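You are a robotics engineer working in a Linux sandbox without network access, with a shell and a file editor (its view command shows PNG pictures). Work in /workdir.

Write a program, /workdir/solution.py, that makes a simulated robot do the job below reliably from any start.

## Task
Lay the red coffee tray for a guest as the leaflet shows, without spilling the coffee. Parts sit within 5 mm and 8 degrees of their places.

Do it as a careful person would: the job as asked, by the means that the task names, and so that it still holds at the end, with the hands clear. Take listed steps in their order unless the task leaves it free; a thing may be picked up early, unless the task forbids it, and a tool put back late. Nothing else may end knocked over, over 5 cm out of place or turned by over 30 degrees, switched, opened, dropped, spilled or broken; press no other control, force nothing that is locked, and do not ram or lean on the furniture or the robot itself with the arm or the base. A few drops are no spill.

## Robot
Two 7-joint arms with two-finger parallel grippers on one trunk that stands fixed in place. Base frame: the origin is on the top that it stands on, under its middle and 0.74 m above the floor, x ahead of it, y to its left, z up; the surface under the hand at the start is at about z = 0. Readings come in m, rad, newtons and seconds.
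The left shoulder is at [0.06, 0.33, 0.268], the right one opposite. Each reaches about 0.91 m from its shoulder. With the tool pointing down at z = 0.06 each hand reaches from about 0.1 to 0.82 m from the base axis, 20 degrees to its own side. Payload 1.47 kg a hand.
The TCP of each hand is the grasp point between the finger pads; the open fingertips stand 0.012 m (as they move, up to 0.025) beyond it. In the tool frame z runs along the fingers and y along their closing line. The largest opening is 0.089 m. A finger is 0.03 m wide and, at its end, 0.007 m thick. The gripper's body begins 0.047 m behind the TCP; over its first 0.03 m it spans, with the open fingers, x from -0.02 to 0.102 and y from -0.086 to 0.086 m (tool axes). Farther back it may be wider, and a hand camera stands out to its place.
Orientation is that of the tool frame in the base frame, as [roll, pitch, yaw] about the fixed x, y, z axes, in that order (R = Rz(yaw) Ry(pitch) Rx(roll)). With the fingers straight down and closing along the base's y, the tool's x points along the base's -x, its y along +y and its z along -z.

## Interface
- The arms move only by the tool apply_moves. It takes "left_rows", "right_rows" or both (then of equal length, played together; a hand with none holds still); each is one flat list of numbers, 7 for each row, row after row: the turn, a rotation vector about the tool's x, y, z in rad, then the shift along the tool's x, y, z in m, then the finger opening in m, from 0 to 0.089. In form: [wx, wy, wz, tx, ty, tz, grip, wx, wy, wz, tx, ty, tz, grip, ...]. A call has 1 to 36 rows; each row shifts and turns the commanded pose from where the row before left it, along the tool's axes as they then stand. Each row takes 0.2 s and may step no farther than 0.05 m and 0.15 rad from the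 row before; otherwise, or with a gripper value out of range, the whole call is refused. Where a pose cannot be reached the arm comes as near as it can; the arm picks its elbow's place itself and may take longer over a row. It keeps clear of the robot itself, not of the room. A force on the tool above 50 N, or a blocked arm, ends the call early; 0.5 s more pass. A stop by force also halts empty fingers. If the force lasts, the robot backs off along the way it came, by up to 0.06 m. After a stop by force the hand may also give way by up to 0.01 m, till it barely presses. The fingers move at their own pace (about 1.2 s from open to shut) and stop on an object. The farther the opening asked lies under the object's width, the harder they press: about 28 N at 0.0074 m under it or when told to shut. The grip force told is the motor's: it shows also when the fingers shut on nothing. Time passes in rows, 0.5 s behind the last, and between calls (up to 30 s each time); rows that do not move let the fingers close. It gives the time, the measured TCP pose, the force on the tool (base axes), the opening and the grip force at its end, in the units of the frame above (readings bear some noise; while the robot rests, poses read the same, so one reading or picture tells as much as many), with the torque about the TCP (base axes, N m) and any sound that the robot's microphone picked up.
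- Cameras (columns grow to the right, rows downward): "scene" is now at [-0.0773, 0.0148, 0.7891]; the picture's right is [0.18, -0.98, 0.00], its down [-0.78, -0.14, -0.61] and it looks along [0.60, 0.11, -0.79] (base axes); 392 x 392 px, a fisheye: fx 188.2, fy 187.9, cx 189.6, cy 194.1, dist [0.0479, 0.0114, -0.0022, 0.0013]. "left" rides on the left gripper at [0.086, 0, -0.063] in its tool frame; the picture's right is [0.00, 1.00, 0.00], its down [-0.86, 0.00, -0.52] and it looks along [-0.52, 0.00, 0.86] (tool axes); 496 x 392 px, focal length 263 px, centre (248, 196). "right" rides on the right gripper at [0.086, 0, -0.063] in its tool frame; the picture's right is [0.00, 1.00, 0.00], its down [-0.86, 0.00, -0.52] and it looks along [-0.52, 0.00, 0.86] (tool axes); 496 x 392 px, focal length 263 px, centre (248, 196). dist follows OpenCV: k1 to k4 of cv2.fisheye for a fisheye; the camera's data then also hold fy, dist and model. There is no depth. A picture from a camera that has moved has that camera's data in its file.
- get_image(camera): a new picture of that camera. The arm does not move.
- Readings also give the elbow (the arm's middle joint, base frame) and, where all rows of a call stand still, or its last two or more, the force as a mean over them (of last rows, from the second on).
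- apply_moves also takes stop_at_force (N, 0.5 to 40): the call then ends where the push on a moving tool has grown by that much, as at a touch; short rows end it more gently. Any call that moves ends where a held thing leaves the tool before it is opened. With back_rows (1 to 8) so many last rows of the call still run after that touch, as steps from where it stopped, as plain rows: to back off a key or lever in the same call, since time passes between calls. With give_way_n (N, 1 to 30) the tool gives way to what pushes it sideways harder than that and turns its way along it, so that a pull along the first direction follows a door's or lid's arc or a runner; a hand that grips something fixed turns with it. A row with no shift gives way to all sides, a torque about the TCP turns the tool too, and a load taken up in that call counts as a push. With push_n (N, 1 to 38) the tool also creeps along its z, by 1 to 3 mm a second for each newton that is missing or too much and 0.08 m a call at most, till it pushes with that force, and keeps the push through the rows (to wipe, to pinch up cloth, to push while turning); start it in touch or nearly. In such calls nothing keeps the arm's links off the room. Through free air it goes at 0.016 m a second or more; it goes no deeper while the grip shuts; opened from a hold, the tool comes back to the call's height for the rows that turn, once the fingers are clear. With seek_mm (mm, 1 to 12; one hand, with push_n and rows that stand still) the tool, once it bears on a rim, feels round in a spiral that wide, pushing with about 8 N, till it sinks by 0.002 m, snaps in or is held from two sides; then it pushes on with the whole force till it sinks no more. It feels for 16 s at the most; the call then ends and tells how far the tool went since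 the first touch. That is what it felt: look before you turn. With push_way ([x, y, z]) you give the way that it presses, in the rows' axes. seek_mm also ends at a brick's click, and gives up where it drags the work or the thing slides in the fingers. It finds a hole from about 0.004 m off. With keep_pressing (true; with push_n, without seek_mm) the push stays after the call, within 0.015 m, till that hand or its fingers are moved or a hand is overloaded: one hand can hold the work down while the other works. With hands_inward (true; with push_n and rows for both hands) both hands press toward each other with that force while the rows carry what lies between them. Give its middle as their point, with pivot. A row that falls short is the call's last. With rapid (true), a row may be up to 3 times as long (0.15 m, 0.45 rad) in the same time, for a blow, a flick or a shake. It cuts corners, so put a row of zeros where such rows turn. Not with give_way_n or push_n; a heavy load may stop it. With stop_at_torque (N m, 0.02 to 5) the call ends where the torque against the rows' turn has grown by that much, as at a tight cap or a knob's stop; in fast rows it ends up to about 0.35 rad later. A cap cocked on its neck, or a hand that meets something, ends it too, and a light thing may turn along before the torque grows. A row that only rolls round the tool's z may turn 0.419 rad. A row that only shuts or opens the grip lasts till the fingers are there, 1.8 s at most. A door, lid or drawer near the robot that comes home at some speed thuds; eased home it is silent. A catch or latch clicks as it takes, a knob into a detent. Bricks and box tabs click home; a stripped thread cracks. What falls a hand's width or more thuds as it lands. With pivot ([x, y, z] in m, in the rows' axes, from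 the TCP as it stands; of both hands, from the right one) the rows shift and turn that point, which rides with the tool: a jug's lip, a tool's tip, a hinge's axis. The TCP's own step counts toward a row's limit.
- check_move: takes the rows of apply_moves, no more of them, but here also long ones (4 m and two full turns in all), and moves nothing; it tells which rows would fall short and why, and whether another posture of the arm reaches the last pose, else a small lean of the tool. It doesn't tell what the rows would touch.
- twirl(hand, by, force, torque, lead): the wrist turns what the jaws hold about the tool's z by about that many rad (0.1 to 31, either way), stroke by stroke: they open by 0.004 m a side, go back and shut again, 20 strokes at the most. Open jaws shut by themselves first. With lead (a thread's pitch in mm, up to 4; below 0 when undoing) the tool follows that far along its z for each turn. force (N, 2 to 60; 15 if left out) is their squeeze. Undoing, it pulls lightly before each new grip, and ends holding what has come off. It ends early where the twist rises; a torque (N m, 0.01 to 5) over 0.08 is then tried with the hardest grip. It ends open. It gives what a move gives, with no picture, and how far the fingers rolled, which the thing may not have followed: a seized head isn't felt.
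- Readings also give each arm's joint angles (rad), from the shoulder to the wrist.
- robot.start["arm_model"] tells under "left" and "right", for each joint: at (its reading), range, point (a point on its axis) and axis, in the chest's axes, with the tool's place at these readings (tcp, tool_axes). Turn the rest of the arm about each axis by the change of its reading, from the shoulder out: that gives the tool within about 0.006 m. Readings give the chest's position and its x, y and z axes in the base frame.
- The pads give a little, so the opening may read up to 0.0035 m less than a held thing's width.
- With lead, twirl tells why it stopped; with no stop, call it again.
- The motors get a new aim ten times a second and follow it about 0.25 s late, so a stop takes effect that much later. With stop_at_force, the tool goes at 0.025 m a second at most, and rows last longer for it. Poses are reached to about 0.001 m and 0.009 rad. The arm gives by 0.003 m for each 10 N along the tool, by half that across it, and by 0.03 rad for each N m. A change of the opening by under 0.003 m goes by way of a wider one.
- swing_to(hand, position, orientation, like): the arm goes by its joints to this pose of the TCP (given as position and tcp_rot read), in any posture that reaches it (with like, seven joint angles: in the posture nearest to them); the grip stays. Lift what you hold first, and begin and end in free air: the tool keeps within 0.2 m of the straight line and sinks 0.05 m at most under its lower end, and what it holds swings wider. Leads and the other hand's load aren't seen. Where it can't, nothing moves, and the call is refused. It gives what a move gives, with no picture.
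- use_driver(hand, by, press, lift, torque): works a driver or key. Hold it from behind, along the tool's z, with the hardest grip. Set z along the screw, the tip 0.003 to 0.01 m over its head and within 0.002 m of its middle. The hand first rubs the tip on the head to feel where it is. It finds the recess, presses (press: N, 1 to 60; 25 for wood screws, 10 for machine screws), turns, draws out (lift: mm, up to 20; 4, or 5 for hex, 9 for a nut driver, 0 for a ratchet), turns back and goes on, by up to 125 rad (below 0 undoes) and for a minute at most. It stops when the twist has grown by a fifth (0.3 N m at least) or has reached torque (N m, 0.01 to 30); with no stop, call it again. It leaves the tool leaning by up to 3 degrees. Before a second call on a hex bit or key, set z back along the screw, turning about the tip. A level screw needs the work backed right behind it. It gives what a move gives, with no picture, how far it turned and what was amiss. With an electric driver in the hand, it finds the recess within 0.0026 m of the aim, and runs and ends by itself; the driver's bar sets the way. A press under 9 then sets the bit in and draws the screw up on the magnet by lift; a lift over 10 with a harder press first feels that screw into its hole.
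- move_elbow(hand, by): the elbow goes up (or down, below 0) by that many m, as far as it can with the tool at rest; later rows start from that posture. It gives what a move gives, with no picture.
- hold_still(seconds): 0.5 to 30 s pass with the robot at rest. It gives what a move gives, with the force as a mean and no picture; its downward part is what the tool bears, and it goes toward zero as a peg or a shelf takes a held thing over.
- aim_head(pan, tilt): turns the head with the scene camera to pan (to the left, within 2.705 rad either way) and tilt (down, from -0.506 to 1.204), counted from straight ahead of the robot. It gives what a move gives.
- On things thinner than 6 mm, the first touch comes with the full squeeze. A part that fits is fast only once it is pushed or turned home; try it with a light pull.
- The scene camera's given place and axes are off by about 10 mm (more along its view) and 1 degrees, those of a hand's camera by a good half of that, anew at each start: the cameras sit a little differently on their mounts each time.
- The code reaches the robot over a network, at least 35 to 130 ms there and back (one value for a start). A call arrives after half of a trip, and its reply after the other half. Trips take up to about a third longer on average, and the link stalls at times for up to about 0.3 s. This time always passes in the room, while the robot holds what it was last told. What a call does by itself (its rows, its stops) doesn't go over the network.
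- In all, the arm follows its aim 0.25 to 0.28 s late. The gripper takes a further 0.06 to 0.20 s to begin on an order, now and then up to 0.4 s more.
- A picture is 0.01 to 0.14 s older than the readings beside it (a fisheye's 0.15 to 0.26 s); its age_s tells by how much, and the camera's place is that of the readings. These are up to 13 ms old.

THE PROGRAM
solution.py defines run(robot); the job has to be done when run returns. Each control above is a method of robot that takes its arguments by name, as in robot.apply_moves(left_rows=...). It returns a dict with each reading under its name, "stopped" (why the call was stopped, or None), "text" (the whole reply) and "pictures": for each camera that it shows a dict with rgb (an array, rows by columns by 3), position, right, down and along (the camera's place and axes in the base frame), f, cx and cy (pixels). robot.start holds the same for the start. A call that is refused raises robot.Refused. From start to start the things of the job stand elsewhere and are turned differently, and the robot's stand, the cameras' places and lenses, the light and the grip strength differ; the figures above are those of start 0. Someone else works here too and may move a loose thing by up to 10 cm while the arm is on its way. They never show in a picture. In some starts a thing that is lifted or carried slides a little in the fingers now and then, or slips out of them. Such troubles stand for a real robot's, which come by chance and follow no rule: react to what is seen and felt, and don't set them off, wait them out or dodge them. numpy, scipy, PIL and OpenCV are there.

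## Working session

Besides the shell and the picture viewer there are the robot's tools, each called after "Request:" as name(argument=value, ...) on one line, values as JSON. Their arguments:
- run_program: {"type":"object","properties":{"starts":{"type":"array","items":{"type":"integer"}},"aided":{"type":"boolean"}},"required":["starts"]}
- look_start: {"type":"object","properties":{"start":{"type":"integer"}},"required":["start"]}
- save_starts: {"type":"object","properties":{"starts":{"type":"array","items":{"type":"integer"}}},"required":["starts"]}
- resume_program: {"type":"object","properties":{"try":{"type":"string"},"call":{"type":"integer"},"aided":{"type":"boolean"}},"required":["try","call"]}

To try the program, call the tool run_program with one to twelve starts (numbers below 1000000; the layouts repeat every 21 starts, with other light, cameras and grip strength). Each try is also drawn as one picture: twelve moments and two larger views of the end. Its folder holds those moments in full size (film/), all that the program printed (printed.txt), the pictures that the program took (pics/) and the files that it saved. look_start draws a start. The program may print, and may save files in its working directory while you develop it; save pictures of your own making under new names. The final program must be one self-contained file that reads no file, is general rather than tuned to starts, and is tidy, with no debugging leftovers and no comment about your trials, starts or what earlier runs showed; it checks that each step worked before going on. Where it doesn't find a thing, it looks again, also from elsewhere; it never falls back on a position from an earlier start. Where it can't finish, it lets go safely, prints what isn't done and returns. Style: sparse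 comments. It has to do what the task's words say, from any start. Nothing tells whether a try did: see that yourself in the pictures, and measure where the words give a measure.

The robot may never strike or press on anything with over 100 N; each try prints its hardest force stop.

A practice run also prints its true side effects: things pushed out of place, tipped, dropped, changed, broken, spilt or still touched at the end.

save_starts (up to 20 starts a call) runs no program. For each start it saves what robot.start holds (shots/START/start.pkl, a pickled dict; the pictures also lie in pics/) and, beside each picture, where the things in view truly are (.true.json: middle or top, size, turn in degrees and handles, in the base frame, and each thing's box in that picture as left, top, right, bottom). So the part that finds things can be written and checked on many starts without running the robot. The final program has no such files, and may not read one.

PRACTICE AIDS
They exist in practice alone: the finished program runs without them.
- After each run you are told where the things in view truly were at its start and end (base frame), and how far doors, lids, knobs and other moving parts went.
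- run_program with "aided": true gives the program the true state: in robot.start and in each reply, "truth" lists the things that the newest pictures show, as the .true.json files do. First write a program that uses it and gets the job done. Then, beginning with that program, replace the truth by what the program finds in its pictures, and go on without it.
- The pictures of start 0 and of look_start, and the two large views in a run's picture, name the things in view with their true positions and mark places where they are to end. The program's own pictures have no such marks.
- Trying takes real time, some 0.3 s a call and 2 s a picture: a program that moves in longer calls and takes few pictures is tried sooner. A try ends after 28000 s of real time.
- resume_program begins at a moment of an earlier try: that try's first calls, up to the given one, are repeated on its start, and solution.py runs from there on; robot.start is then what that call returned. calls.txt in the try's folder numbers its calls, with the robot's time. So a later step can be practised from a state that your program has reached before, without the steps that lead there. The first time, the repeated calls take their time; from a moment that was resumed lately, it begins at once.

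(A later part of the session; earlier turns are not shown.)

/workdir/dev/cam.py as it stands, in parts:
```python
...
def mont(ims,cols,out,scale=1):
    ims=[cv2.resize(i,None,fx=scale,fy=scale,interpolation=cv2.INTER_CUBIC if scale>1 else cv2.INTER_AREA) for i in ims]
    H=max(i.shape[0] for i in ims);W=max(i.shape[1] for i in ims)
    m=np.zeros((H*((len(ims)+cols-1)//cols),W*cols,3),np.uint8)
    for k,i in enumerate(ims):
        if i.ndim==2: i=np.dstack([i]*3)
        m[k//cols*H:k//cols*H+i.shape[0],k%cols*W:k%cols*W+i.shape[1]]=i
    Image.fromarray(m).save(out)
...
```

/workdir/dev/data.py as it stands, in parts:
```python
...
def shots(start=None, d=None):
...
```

```bash
cd /workdir; cat dev/v0.py dev/v1.py
```

```text
# ---------------------------------------------------------------- pictures

class View:
    """A hand camera's picture, with its colours set so that the table is grey and about 1."""

    def __init__(self, picture, arm):
        self.arm, self.tool = arm, arm.pose
        self.f, self.centre = picture["f"], np.array([picture["cx"], picture["cy"]]) - 0.5
        rgb = cv2.GaussianBlur(np.asarray(picture["rgb"], np.float32), (0, 0), 0.6) + 2
        dull = rgb[(rgb.max(2) < 1.5 * rgb.min(2)) & (rgb.min(2) > 35)]
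        self.rgb = rgb / (np.median(dull, 0) if len(dull) else np.float32(100))
        self.free = np.zeros(rgb.shape[:2], np.uint8)
        self.free[3:-30, 3:-3] = 1
        shape = hand_shape(arm.width)[:, :3]
        for side in (1, -1):
            finger = shape[(shape[:, 1] * side > 0) & (shape[:, 2] > -0.045)]
            hull = cv2.convexHull(self.pixels(self.tool.out(finger)).astype(np.int32))
            cv2.fillConvexPoly(self.free, hull, 0)
            cv2.polylines(self.free, [hull], True, 0, 5)

    @property
    def eye(self):
        return self.tool @ self.arm.mount

    def pixels(self, points):
        p = self.eye.into(points)
        return (self.centre + self.f * p[..., :2] / np.maximum(p[..., 2:], 0.01)).astype(np.float32)

    def colours(self, pixels):
        return cv2.remap(self.rgb, pixels.astype(np.float32), None, cv2.INTER_LINEAR, borderMode=cv2.BORDER_REPLICATE)

    def shows(self, pixels, everywhere=False):
        column, row = np.moveaxis(np.clip(pixels + 0.5, 0, np.array(self.free.shape[::-1]) - 1).astype(int), -1, 0)
        return self.free[row, column] > 0


class Wire:
    """A curve on a thing, drawn as a tube. Its outer (+1) or inner (-1) side, or both, show as an edge.

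    `colour` weighs the channels in which the tube exceeds what lies beside it; None stands for any change.
    `clear` is the contrast that counts as plain to see."""

    def __init__(self, points, radius, sides, colour, clear):
        self.points, self.radius, self.sides, self.clear = np.array(points, float), radius, sides, clear
        self.colour = None if colour is None else np.float32(colour)
        self.along = np.gradient(self.points, axis=0, edge_order=2)

    def contrast(self, view, at, across, radius, span):
        """At pixels `at`; across is a unit step there, radius and span are counted in such steps."""
        product = 1.0
        for side in self.sides:
            depths = np.maximum(radius - span, 0 if len(self.sides) > 1 else -span), radius + span
            inner, outer = (view.colours(at + across * (side * depth)) for depth in depths)
            change = inner - outer
            product = product * (np.linalg.norm(change, axis=-1) if self.colour is None
                                 else np.maximum(change @ self.colour, 0))
        return product ** (1 / len(self.sides)) / self.clear

    def edges(self, view, pose, reach, others):
        """For each visible point: its place, the way across, a pixel's size, the offset to its edge, the contrast."""
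        points, eye = pose.out(self.points), view.eye
        rays = eye.p - points
        seen = view.shows(view.pixels(points))
        if others:
            probes = points + rays / np.linalg.norm(rays, axis=1)[:, None] * np.arange(0.006, 0.1, 0.006)[:, None, None]
            seen &= distance(probes.reshape(-1, 3), others).reshape(len(probes), -1).min(0) > 0.001
        if not seen.any():
            return np.empty((0, 9))
        points, across = points[seen], np.cross(self.along[seen] @ pose.R.T, rays[seen])
        across /= np.linalg.norm(across, axis=1)[:, None]
        size = eye.into(points)[:, 2:] / view.f
        at = view.pixels(points)
        step = (view.pixels(points + across * size) - at)[:, None]
        radius = np.maximum(self.radius / size, 0.9 * (len(self.sides) - 1))[..., None]
        offsets = np.arange(-2 * reach - 1, 2 * reach + 1.1, 0.5)
        c = self.contrast(view, at[:, None] + step * offsets[:, None], step, radius, 0.75)
        peak = (c[:, 1:-1] >= c[:, :-2]) & (c[:, 1:-1] > c[:, 2:])
        worth = peak * np.sqrt(c[:, 1:-1]) * np.exp(-0.5 * (offsets[1:-1] / reach) ** 2)
        i, k = np.arange(len(c)), worth.argmax(1) + 1
        a, b, d = c[i, k - 1], c[i, k], c[i, k + 1]
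        offset = offsets[k] + np.clip(0.25 * (a - d) / np.minimum(a - 2 * b + d, -1e-9), -0.25, 0.25)
        return np.column_stack([points, across, size, offset, b * peak[i, k - 1]])


def outline(half_x, half_y, corner, z, n):
    """A rounded rectangle, anticlockwise."""
    arc = circle(corner, z, 40)
    loop = np.vstack([arc[10 * k + np.arange(11) - 40] + [sx * (half_x - corner), sy * (half_y - corner), 0]
                      for k, (sx, sy) in enumerate(((1, 1), (-1, 1), (-1, -1), (1, -1)))])
    return spaced(np.vstack([loop, loop[:1]]), n + 1)[:-1]


def spaced(points, n):
    points = np.array(points, float)
    run = np.r_[0, np.cumsum(np.linalg.norm(np.diff(points, axis=0), axis=1))]
    return np.column_stack([np.interp(np.linspace(0, run[-1], n), run, column) for column in points.T])


def twist(pose, by):
    return Pose(pose.p + by[:3], rot(by[3:6]) @ pose.R)


def rows(view, wires, pose, reach, others):
    """What the view's edges ask of a small motion of the thing and of the camera: slopes, offsets, weights."""
    found = np.vstack([wire.edges(view, pose, reach, others) for wire in wires])
    points, across, size, offset, clear = found[:, :3], found[:, 3:6], found[:, 6:7], found[:, 7], found[:, 8]
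    slopes = np.hstack([across, np.cross(points - pose.p, across),
                        -across @ view.tool.R, -np.cross(points - view.eye.p, across) @ view.tool.R]) / size
    return slopes, offset, np.clip(2 * clear - 0.5, 0, 1)


def fit(wires, views, pose, leeway, others=None, reaches=(3, 2, 1.5, 1, 1, 1), arm=None):
    """Moves the pose onto the edges in the views, and the camera mount of `arm` too where one is given.

    Returns the pose and, for each view, the share of the points that it shows and that lie on an edge."""
    spread = np.r_[leeway, [0.005 if arm else 1e-9] * 3, [0.01 if arm else 1e-9] * 3] + 1e-9
    gone = np.zeros(12)
    for reach in reaches:
        found = [rows(view, wires, pose, reach, others) for view in views]
        slopes, offset, weight = (np.concatenate(column) for column in zip(*found))
        slopes, step = slopes * spread, np.zeros(12)
        for scale in (reach, reach / 2, reach / 2):
            trust = 0.5 * weight / (1 + ((offset - slopes @ step) / scale) ** 2)
            step = np.linalg.solve(slopes.T * trust @ slopes + np.eye(12), slopes.T * trust @ offset - gone)
        gone += step
        pose = twist(pose, (step * spread)[:6])
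        if arm:
            arm.mount = twist(arm.mount, (step * spread)[6:])
    total = sum(len(wire.points) for wire in wires)
    return pose, np.array([(len(o), (w * (abs(o) < 0.9)).sum()) for _, o, w in found]) / total


# ---------------------------------------------------------------- finding things

def spouted(first, last, n):
    a = np.radians(np.linspace(first, last, n))
    r = 0.01506 + 0.0037 * np.exp(-(a / 0.37) ** 2)
    return np.column_stack([r * np.cos(a), r * np.sin(a), np.full(n, 0.0481)])


def on_page(points):
    u, v = np.array(points)[:, :2].T
    return np.column_stack([-v * np.sin(LEAFLET[2]), u, v * np.cos(LEAFLET[2])])


LIGHT, DARK, PALE, BIRCH = (0.25, 0.4, 0.35), (-0.3, -0.4, -0.3), (0, 0.3, 0.7), (0.5, 0.7, -0.2)
RED, YELLOW, BLUE = (0.5, -1, 0), (0, 1, -1), (-1, 0, 1)
OUTER, BOTH = (1,), (1, -1)
# The first wire finds a thing; the others tell its turn and add to the fit.
WIRES = {
    "tray": [Wire(outline(0.093, 0.083, 0.011, 0.0075, 96), 0.0072, OUTER, RED, 0.2)] + [
        Wire(circle(radius, 0.0086, n) + [*PLACES[part][:2], 0], 0.0016, BOTH, YELLOW, 0.12)
        for part, radius, n in (("saucer", 0.0372, 48), ("milk", 0.0201, 28), ("sugar", 0.0201, 28))],
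    "china tray": [Wire(outline(0.0938, 0.1338, 0.011, 0.0077, 96), 0.007, OUTER, YELLOW, 0.06)],
    "sugar tray": [Wire(outline(0.0938, 0.0938, 0.011, 0.0077, 96), 0.007, OUTER, YELLOW, 0.06)] + [
        Wire(spaced([[x, -0.066, 0.02], [x, -0.044, 0.02]], 12), 0.005, BOTH, (-1, 0, 0), 0.2) for x in (-0.035, 0.035)],
    "leaflet": [Wire(on_page(outline(0.0456, 0.041, 0.008, 0, 64) + [0.1526, 0.0683, 0]), 0, OUTER, DARK, 0.2),
                Wire(on_page(spaced([[-0.2, 0.004], [0.2, 0.004]], 32)), 0, OUTER, LIGHT, 0.1)],
    "saucer": [Wire(circle(0.0636, 0.0195, 96), 0.001, OUTER, PALE, 0.12),
               Wire(circle(0.029, 0.0069, 24), 0.0006, BOTH, DARK, 0.04)],
    "cup": [Wire(circle(0.0392, 0.0682, 96), 0.0025, BOTH, PALE, 0.1),
            Wire(spaced([[0.046, 0, 0.0576], [0.051, 0, 0.0586], [0.056, 0, 0.057], [0.063, 0, 0.049]], 16),
                 0.0065, BOTH, PALE, 0.1)],
    "milk": [Wire(spouted(45, 315, 48), 0.0009, BOTH, LIGHT, 0.07), Wire(spouted(-41, 41, 20), 0.0009, BOTH, LIGHT, 0.07)],
    "sugar": [Wire(circle(0.0159, 0.0337, 48), 0.0011, BOTH, BLUE, 0.05)],
    "stirrer": [Wire(spaced([[-0.066, 0, 0.0015], [0.066, 0, 0.0015]], 48), 0.003, BOTH, BIRCH, 0.06)] + [
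        Wire(spaced([[x, -0.02 * x, 0.0015], [x, 0.02 * x, 0.0015]], 6), 0, OUTER, BIRCH, 0.06) for x in (-0.07, 0.07)],
}
TABLE = ((0.26, 0.66), (-0.53, 0.55))
# Grid step, heights of the foot, and turns in degrees at which the first wire is tried; then turns to add.
SEARCH = {
    "tray": (0.008, [0], range(0, 180, 6), range(0, 360, 90)),
    "china tray": (0.008, [0], range(0, 180, 5), [0]),
    "sugar tray": (0.008, [0], range(0, 90, 6), range(0, 360, 90)),
    "leaflet": (0.004, [0], range(-9, 10, 3), [0]),
    "saucer": (0.004, [FLOOR], [0], [0]),
    "cup": (0.003, [FLOOR], [0], range(0, 360, 3)),
    "milk": (0.002, [0, FLOOR], [0], range(0, 360, 5)),
    "sugar": (0.002, [0, FLOOR], [0], [0]),
    "stirrer": (0.004, [0.003, 0.019], range(0, 180, 3), [0]),
}


def scores(wires, view, poses, span, every=1):
    """For rows of x, y, z and turn: how many points of the wires are in sight, and the contrast that they meet."""
    result = np.zeros((len(poses), 2))
    for first in range(0, len(poses), 8000):
        part = poses[first:first + 8000]
        cos, sin = np.cos(part[:, 3:]), np.sin(part[:, 3:])
        for wire in wires:
            points, along = (np.dstack([cos * x - sin * y, sin * x + cos * y, 0 * cos + z])
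                             for x, y, z in (wire.points[::every].T, wire.along[::every].T))
            points += part[:, None, :3]
            across = np.cross(along, view.eye.p - points)
            across /= np.sqrt(np.einsum("ijk,ijk->ij", across, across))[..., None]
            at = view.pixels(points)
            step, seen = (view.pixels(points + 0.001 * across) - at) * 1000, view.shows(at)
            contrast = wire.contrast(view, at, step, wire.radius, span)
            result[first:first + 8000] += np.column_stack([seen.sum(1), (seen * contrast / (contrast + 2)).sum(1)])
    return result * every / sum(len(wire.points) for wire in wires)


def candidates(name, views, area, count):
    step, heights, turns, _ = SEARCH[name]
    axes = [np.arange(*area[0], step), np.arange(*area[1], step), heights, np.radians(turns)]
    poses = np.stack(np.meshgrid(*axes), -1).reshape(-1, 4)
    wires = WIRES[name][:1]
    middle, every = wires[0].points.mean(0), len(wires[0].points) // 12
    kept = []
    for view in views:
        near = poses[view.shows(view.pixels(poses[:, :3] + middle), everywhere=True)]
        seen, met = scores(wires, view, near, 0.8 * step, every).T
        kept.append(near[np.argsort(-met / (seen + 0.3))[:1500]])
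    poses = np.unique(np.vstack(kept), axis=0)
    each = [scores(wires, view, poses, 0.8 * step, 2) for view in views]
    found = []
    for tally in [sum(each)] + each * (len(views) > 1):
        worth = tally[:, 1] / (tally[:, 0] + 0.5)
        for _ in range(count if not found else 1):
            for best in [poses[worth.argmax()]] if len(poses) else []:
                worth[np.hypot(*(poses - best)[:, :2].T) < 0.015] = 0
                if all(np.hypot(*(best - other)[:2]) > 0.004 for other in found):
                    found.append(best)
    return [flat(*row) for row in found]


def leeway(name, shift=0.01):
    """How far each of x, y, z, roll, pitch and yaw is expected to be off."""
    if name not in PLACES:
        return [shift, shift, 0, 0, 0, 0.1]
    tilt = {"saucer": 0.05, "cup": 0.03, "stirrer": 0.01}.get(name, 0.01)
    return [shift, shift, 0.003, tilt, tilt, 0.1 if PERIOD[name] else 0]


def support(shares):
    seen, met = shares.sum(0)
    return met / (seen + 0.15)


def identify(name, views, pose, others):
    """Fits the thing from a rough place, trying its turns; returns the pose and how well it is borne out."""
    wires, turns = WIRES[name], np.radians(SEARCH[name][3])
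    pose, shares = fit(wires[:1], views, pose, leeway(name), others, (5, 3, 2, 1.5))
    if support(shares) < 0.3:
        return pose, 0.0
    if len(turns) > 1:
        poses = np.column_stack([np.tile(pose.p, (len(turns), 1)), pose.yaw + turns])
        seen, met = sum(scores(wires[1:], view, poses, 0.002) for view in views).T
        pose = pose @ flat(0, 0, 0, turns[np.argmax(met / (seen + 0.3))])
    pose, shares = fit(wires, views, pose, leeway(name), others)
    return pose, support(shares)


def find(name, views, others, area=TABLE):
    found = [identify(name, views, pose, others) for pose in candidates(name, views, area, 4)]
    return sorted(found, key=lambda item: -item[1])
```

```bash
cd /workdir; cat dev/data.py dev/h.py dev/cam.py /tmp/shape.py /tmp/cand.py; ls runs; ls runs/012_start9
```

```text
import glob, pickle, os, sys, numpy as np
sys.path.insert(0, '/workdir/dev')
from cam import load, mont
RUNS = {int(d.split('start')[1]): d for d in sorted(glob.glob('/workdir/runs/01[012]_start*'))}
def shots(start=None, d=None):
    d = d or RUNS[start]
    S = pickle.load(open(d + '/shots.pkl', 'rb'))
    F = sorted(f for f in glob.glob(d + '/pics/*.png') if not os.path.basename(f).startswith('000'))
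    assert len(F) == len(S), (len(F), len(S))
    for s, f in zip(S, F):
        s['pic'] = load(f); s['file'] = f
    return S
"""offline harness"""
import sys, types, numpy as np, pickle
sys.path.insert(0,'/workdir/dev')
import data
from cam import mont
def build(*parts):
    g={}
    for p in parts: exec(compile(open('/workdir/dev/'+p).read(),p,'exec'),g)
    return g
class FakeArm:
    def __init__(s,g,hand): s.hand=hand; s.mount=None
def views(g,st,mounts=None,d=None):
    arms={h:FakeArm(g,h) for h in ('left','right')}
    if mounts:
        for h in arms: arms[h].mount=g['Pose'](*mounts[h])
    out=[]
    for s in data.shots(st,d):
        a=arms[s['hand']]; a.pose=g['Pose'](s['p'],s['R']); a.width=s['width']
        if a.mount is None: a.mount=a.pose.inverse()@g['Pose'](s['pic']['position'],np.column_stack([s['pic'][k] for k in ('right','down','along')])); a.mount=g['Pose'](a.mount.p,g['rot'](g['rotvec'](a.mount.R))); a.given=a.mount
        v=g['View'](s['pic'],a); v.tag=s['tag']; v.raw=s['pic']['rgb']; v.info=s['truth']; v.start=st
        v.truth={n:g['true_pose'](n,t) for n,t in s['truth'].items()}
        out.append(v)
    return out,arms

import cv2
def draw(v,wires,pose,n=None,scale=3,edges=True,size=None,others=None):
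    im=np.clip(v.rgb*110,0,255).astype(np.uint8)
    uv=np.vstack([v.pixels(pose.out(w.points)) for w in wires]); c=np.round((uv.min(0)+uv.max(0))/2)
    n=n or int(min((uv.max(0)-uv.min(0)).max()+30,480))//2*2+1
    if size: scale=size/n
    im=cv2.resize(cv2.getRectSubPix(im,(n,n),(float(c[0]),float(c[1]))),None,fx=scale,fy=scale,interpolation=cv2.INTER_CUBIC)
    def to(p): return (int(((p[0]-c[0]+n/2)*scale-.5)*16),int(((p[1]-c[1]+n/2)*scale-.5)*16))
    for w in wires:
        E=w.edges(v,pose,1,others)
        for e in E:
            for side in (w.sides if len(w.sides)==1 else (0,)):
                p=v.pixels(e[:3]+e[3:6]*side*w.radius)
                cv2.circle(im,to(p),20,(0,255,0) if abs(e[7])<0.9 and e[8]>0.5 else (255,0,255),-1,cv2.LINE_AA,4)
    return im
import json, numpy as np, cv2
from PIL import Image
def load(f):
    f=f.replace('.png','').replace('.json','')
    c=json.load(open(f+'.json')); c['rgb']=np.array(Image.open(f+'.png').convert('RGB'))
    for k in ('position','right','down','along'): c[k]=np.array(c[k])
    return c
def ray(c,u,v):
    d=c['along']+c['right']*(u-c['cx'])/c['f']+c['down']*(v-c['cy'])/c['f']; return d/np.linalg.norm(d)
def onz(c,u,v,z):
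    d=ray(c,u,v); return c['position']+d*(z-c['position'][2])/d[2]
def tri(obs):
    A=np.zeros((3,3));b=np.zeros(3)
    for c,u,v in obs:
        d=ray(c,u,v);M=np.eye(3)-np.outer(d,d);A+=M;b+=M@c['position']
    return np.linalg.solve(A,b)
def proj(c,P):
    d=np.asarray(P)-c['position']; z=d@c['along']
    return np.stack([c['cx']+c['f']*(d@c['right'])/z,c['cy']+c['f']*(d@c['down'])/z],-1)
def mont(ims,cols,out,scale=1):
    ims=[cv2.resize(i,None,fx=scale,fy=scale,interpolation=cv2.INTER_CUBIC if scale>1 else cv2.INTER_AREA) for i in ims]
    H=max(i.shape[0] for i in ims);W=max(i.shape[1] for i in ims)
    m=np.zeros((H*((len(ims)+cols-1)//cols),W*cols,3),np.uint8)
    for k,i in enumerate(ims):
        if i.ndim==2: i=np.dstack([i]*3)
        m[k//cols*H:k//cols*H+i.shape[0],k%cols*W:k%cols*W+i.shape[1]]=i
    Image.fromarray(m).save(out)
def ortho(c,xy,yaw,z,half,res,img=None):
    n=int(round(half/res)); g=np.arange(-n,n+1)*res
    X,Y=np.meshgrid(g,-g); co,si=np.cos(yaw),np.sin(yaw)
    P=np.stack([xy[0]+co*X-si*Y,xy[1]+si*X+co*Y,np.full_like(X,z)],-1)
    uv=proj(c,P).astype(np.float32)
    return cv2.remap(c['rgb'] if img is None else img,uv[...,0]-.5,uv[...,1]-.5,cv2.INTER_CUBIC)
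import sys,time; sys.path.insert(0,'/workdir/dev')
from h import *
g=build('p1_motion.py','p0_dev.py','v0.py','v1.py'); globals().update(g)
M=pickle.load(open('/workdir/dev/mounts.pkl','rb'))
def each(starts=range(20)):
    for st in starts: yield st,views(g,st,M[st])[0]
import sys,time; sys.path.insert(0,'/tmp')
from shape import *
R={n:[] for n in sys.argv[1:]}; T=dict.fromkeys(R,0)
for st,V in each():
    truth=[v for v in V if v.tag=='leaflet'][0].truth
    for name in R:
        t0=time.time()
        U=[v for v in V if v.tag==('leaflet' if name=='leaflet' else 'survey')]
        t=truth[name]; others={k:p for k,p in truth.items() if k in('cup','saucer') and k!=name} if name=='china tray' else None
        C=find(name,U,others,((0.2,0.36),(-0.14,0.14)) if name=='leaflet' else TABLE)
        good=[c for c in C if np.hypot(*(c[0].p-t.p)[:2])<0.008]; bad=[c for c in C if np.hypot(*(c[0].p-t.p)[:2])>=0.008]
        per={'china tray':np.pi}.get(name,PERIOD.get(name,2*np.pi))
        e=np.r_[(good[0][0].p-t.p)*1000,np.degrees(wrap(good[0][0].yaw-t.yaw,per)),np.degrees(good[0][0].tilt),good[0][1]] if good else np.r_[0,0,0,0,0,0]
        R[name].append(np.r_[e,bad[0][1] if bad else 0]); T[name]+=time.time()-t0
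for name,r in R.items():
    r=np.array(r); print(name,f'{T[name]/20:.1f}s rms',np.sqrt((r[:,:5]**2).mean(0)).round(2),'max',abs(r[:,:5]).max(0).round(1)); print('  good',*r[:,5].round(2)); print('  bad ',*r[:,6].round(2))
    if abs(r[:,3]).max()>3: print('  yaw',*r[:,3].round(0))
002_start1
003_start0
004_start0
004_start1
004_start2
004_start3
004_start4
004_start5
005_start0
006_start0
007_start0
008_start0
009_start0
010_start0
011_start1
011_start2
011_start3
011_start4
011_start5
011_start6
011_start7
011_start8
012_start10
012_start11
012_start12
012_start13
012_start14
012_start15
012_start16
012_start17
012_start18
012_start19
012_start9
calls.txt
film
film.png
log.txt
pics
printed.txt
shots.pkl
solution.py
```

```bash
cd /workdir; cat > /tmp/m1.py <<'E'
import sys; sys.path.insert(0,'/workdir/dev')
import data, cam
for st in (2,):
    S=data.shots(st)
    print([ (i,s['hand'][0],s['tag']) for i,s in enumerate(S)])
    ims=[s['pic']['rgb'] for s in S if s['tag'] in('survey','calib','leaflet')]
    cam.mont(ims,4,'/tmp/a.png',0.8)
E
python3 /tmp/m1.py; cat runs/011_start2/printed.txt
```

```text
[(0, 'l', 'survey'), (1, 'l', 'survey'), (2, 'l', 'calib'), (3, 'l', 'calib'), (4, 'l', 'calib'), (5, 'l', 'calib'), (6, 'r', 'survey'), (7, 'r', 'survey'), (8, 'r', 'calib'), (9, 'r', 'calib'), (10, 'r', 'calib'), (11, 'r', 'calib'), (12, 'r', 'leaflet'), (13, 'r', 'saucer top'), (14, 'r', 'saucer hover'), (15, 'r', 'saucer near'), (16, 'r', 'saucer held0'), (17, 'r', 'saucer held1'), (18, 'r', 'saucer held2'), (19, 'r', 'saucer left'), (20, 'r', 'saucer check'), (21, 'l', 'cup hover'), (22, 'l', 'cup near'), (23, 'l', 'cup held0'), (24, 'l', 'cup held1'), (25, 'l', 'cup held2'), (26, 'l', 'cup left'), (27, 'l', 'cup check'), (28, 'l', 'milk hover'), (29, 'l', 'milk near'),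 (30, 'l', 'milk held0'), (31, 'l', 'milk held1'), (32, 'l', 'milk held2'), (33, 'l', 'milk left'), (34, 'l', 'milk check'), (35, 'r', 'sugar hover'), (36, 'r', 'sugar near'), (37, 'r', 'sugar held0'), (38, 'r', 'sugar held1'), (39, 'r', 'sugar held2'), (40, 'r', 'sugar left'), (41, 'r', 'sugar check'), (42, 'l', 'stirrer hover'), (43, 'l', 'stirrer near'), (44, 'l', 'stirrer held0'), (45, 'l', 'stirrer held1'), (46, 'l', 'stirrer held2'), (47, 'l', 'stirrer left'), (48, 'l', 'stirrer check'), (49, 'l', 'final')]
saucer right off [-2.5 -1.7  1. ] -0.0 2
cup left off [-1.1 -0.8  1.5] 0.0 0
milk left off [-338.7 -106.     0. ] -3.0 0
sugar right off [ 0.2  0.8 -0. ] -0.0 0
stirrer left off [ 0.1 -0.4  0. ] 0.0 0
leaflet moved [0.    0.001 0.   ]
```

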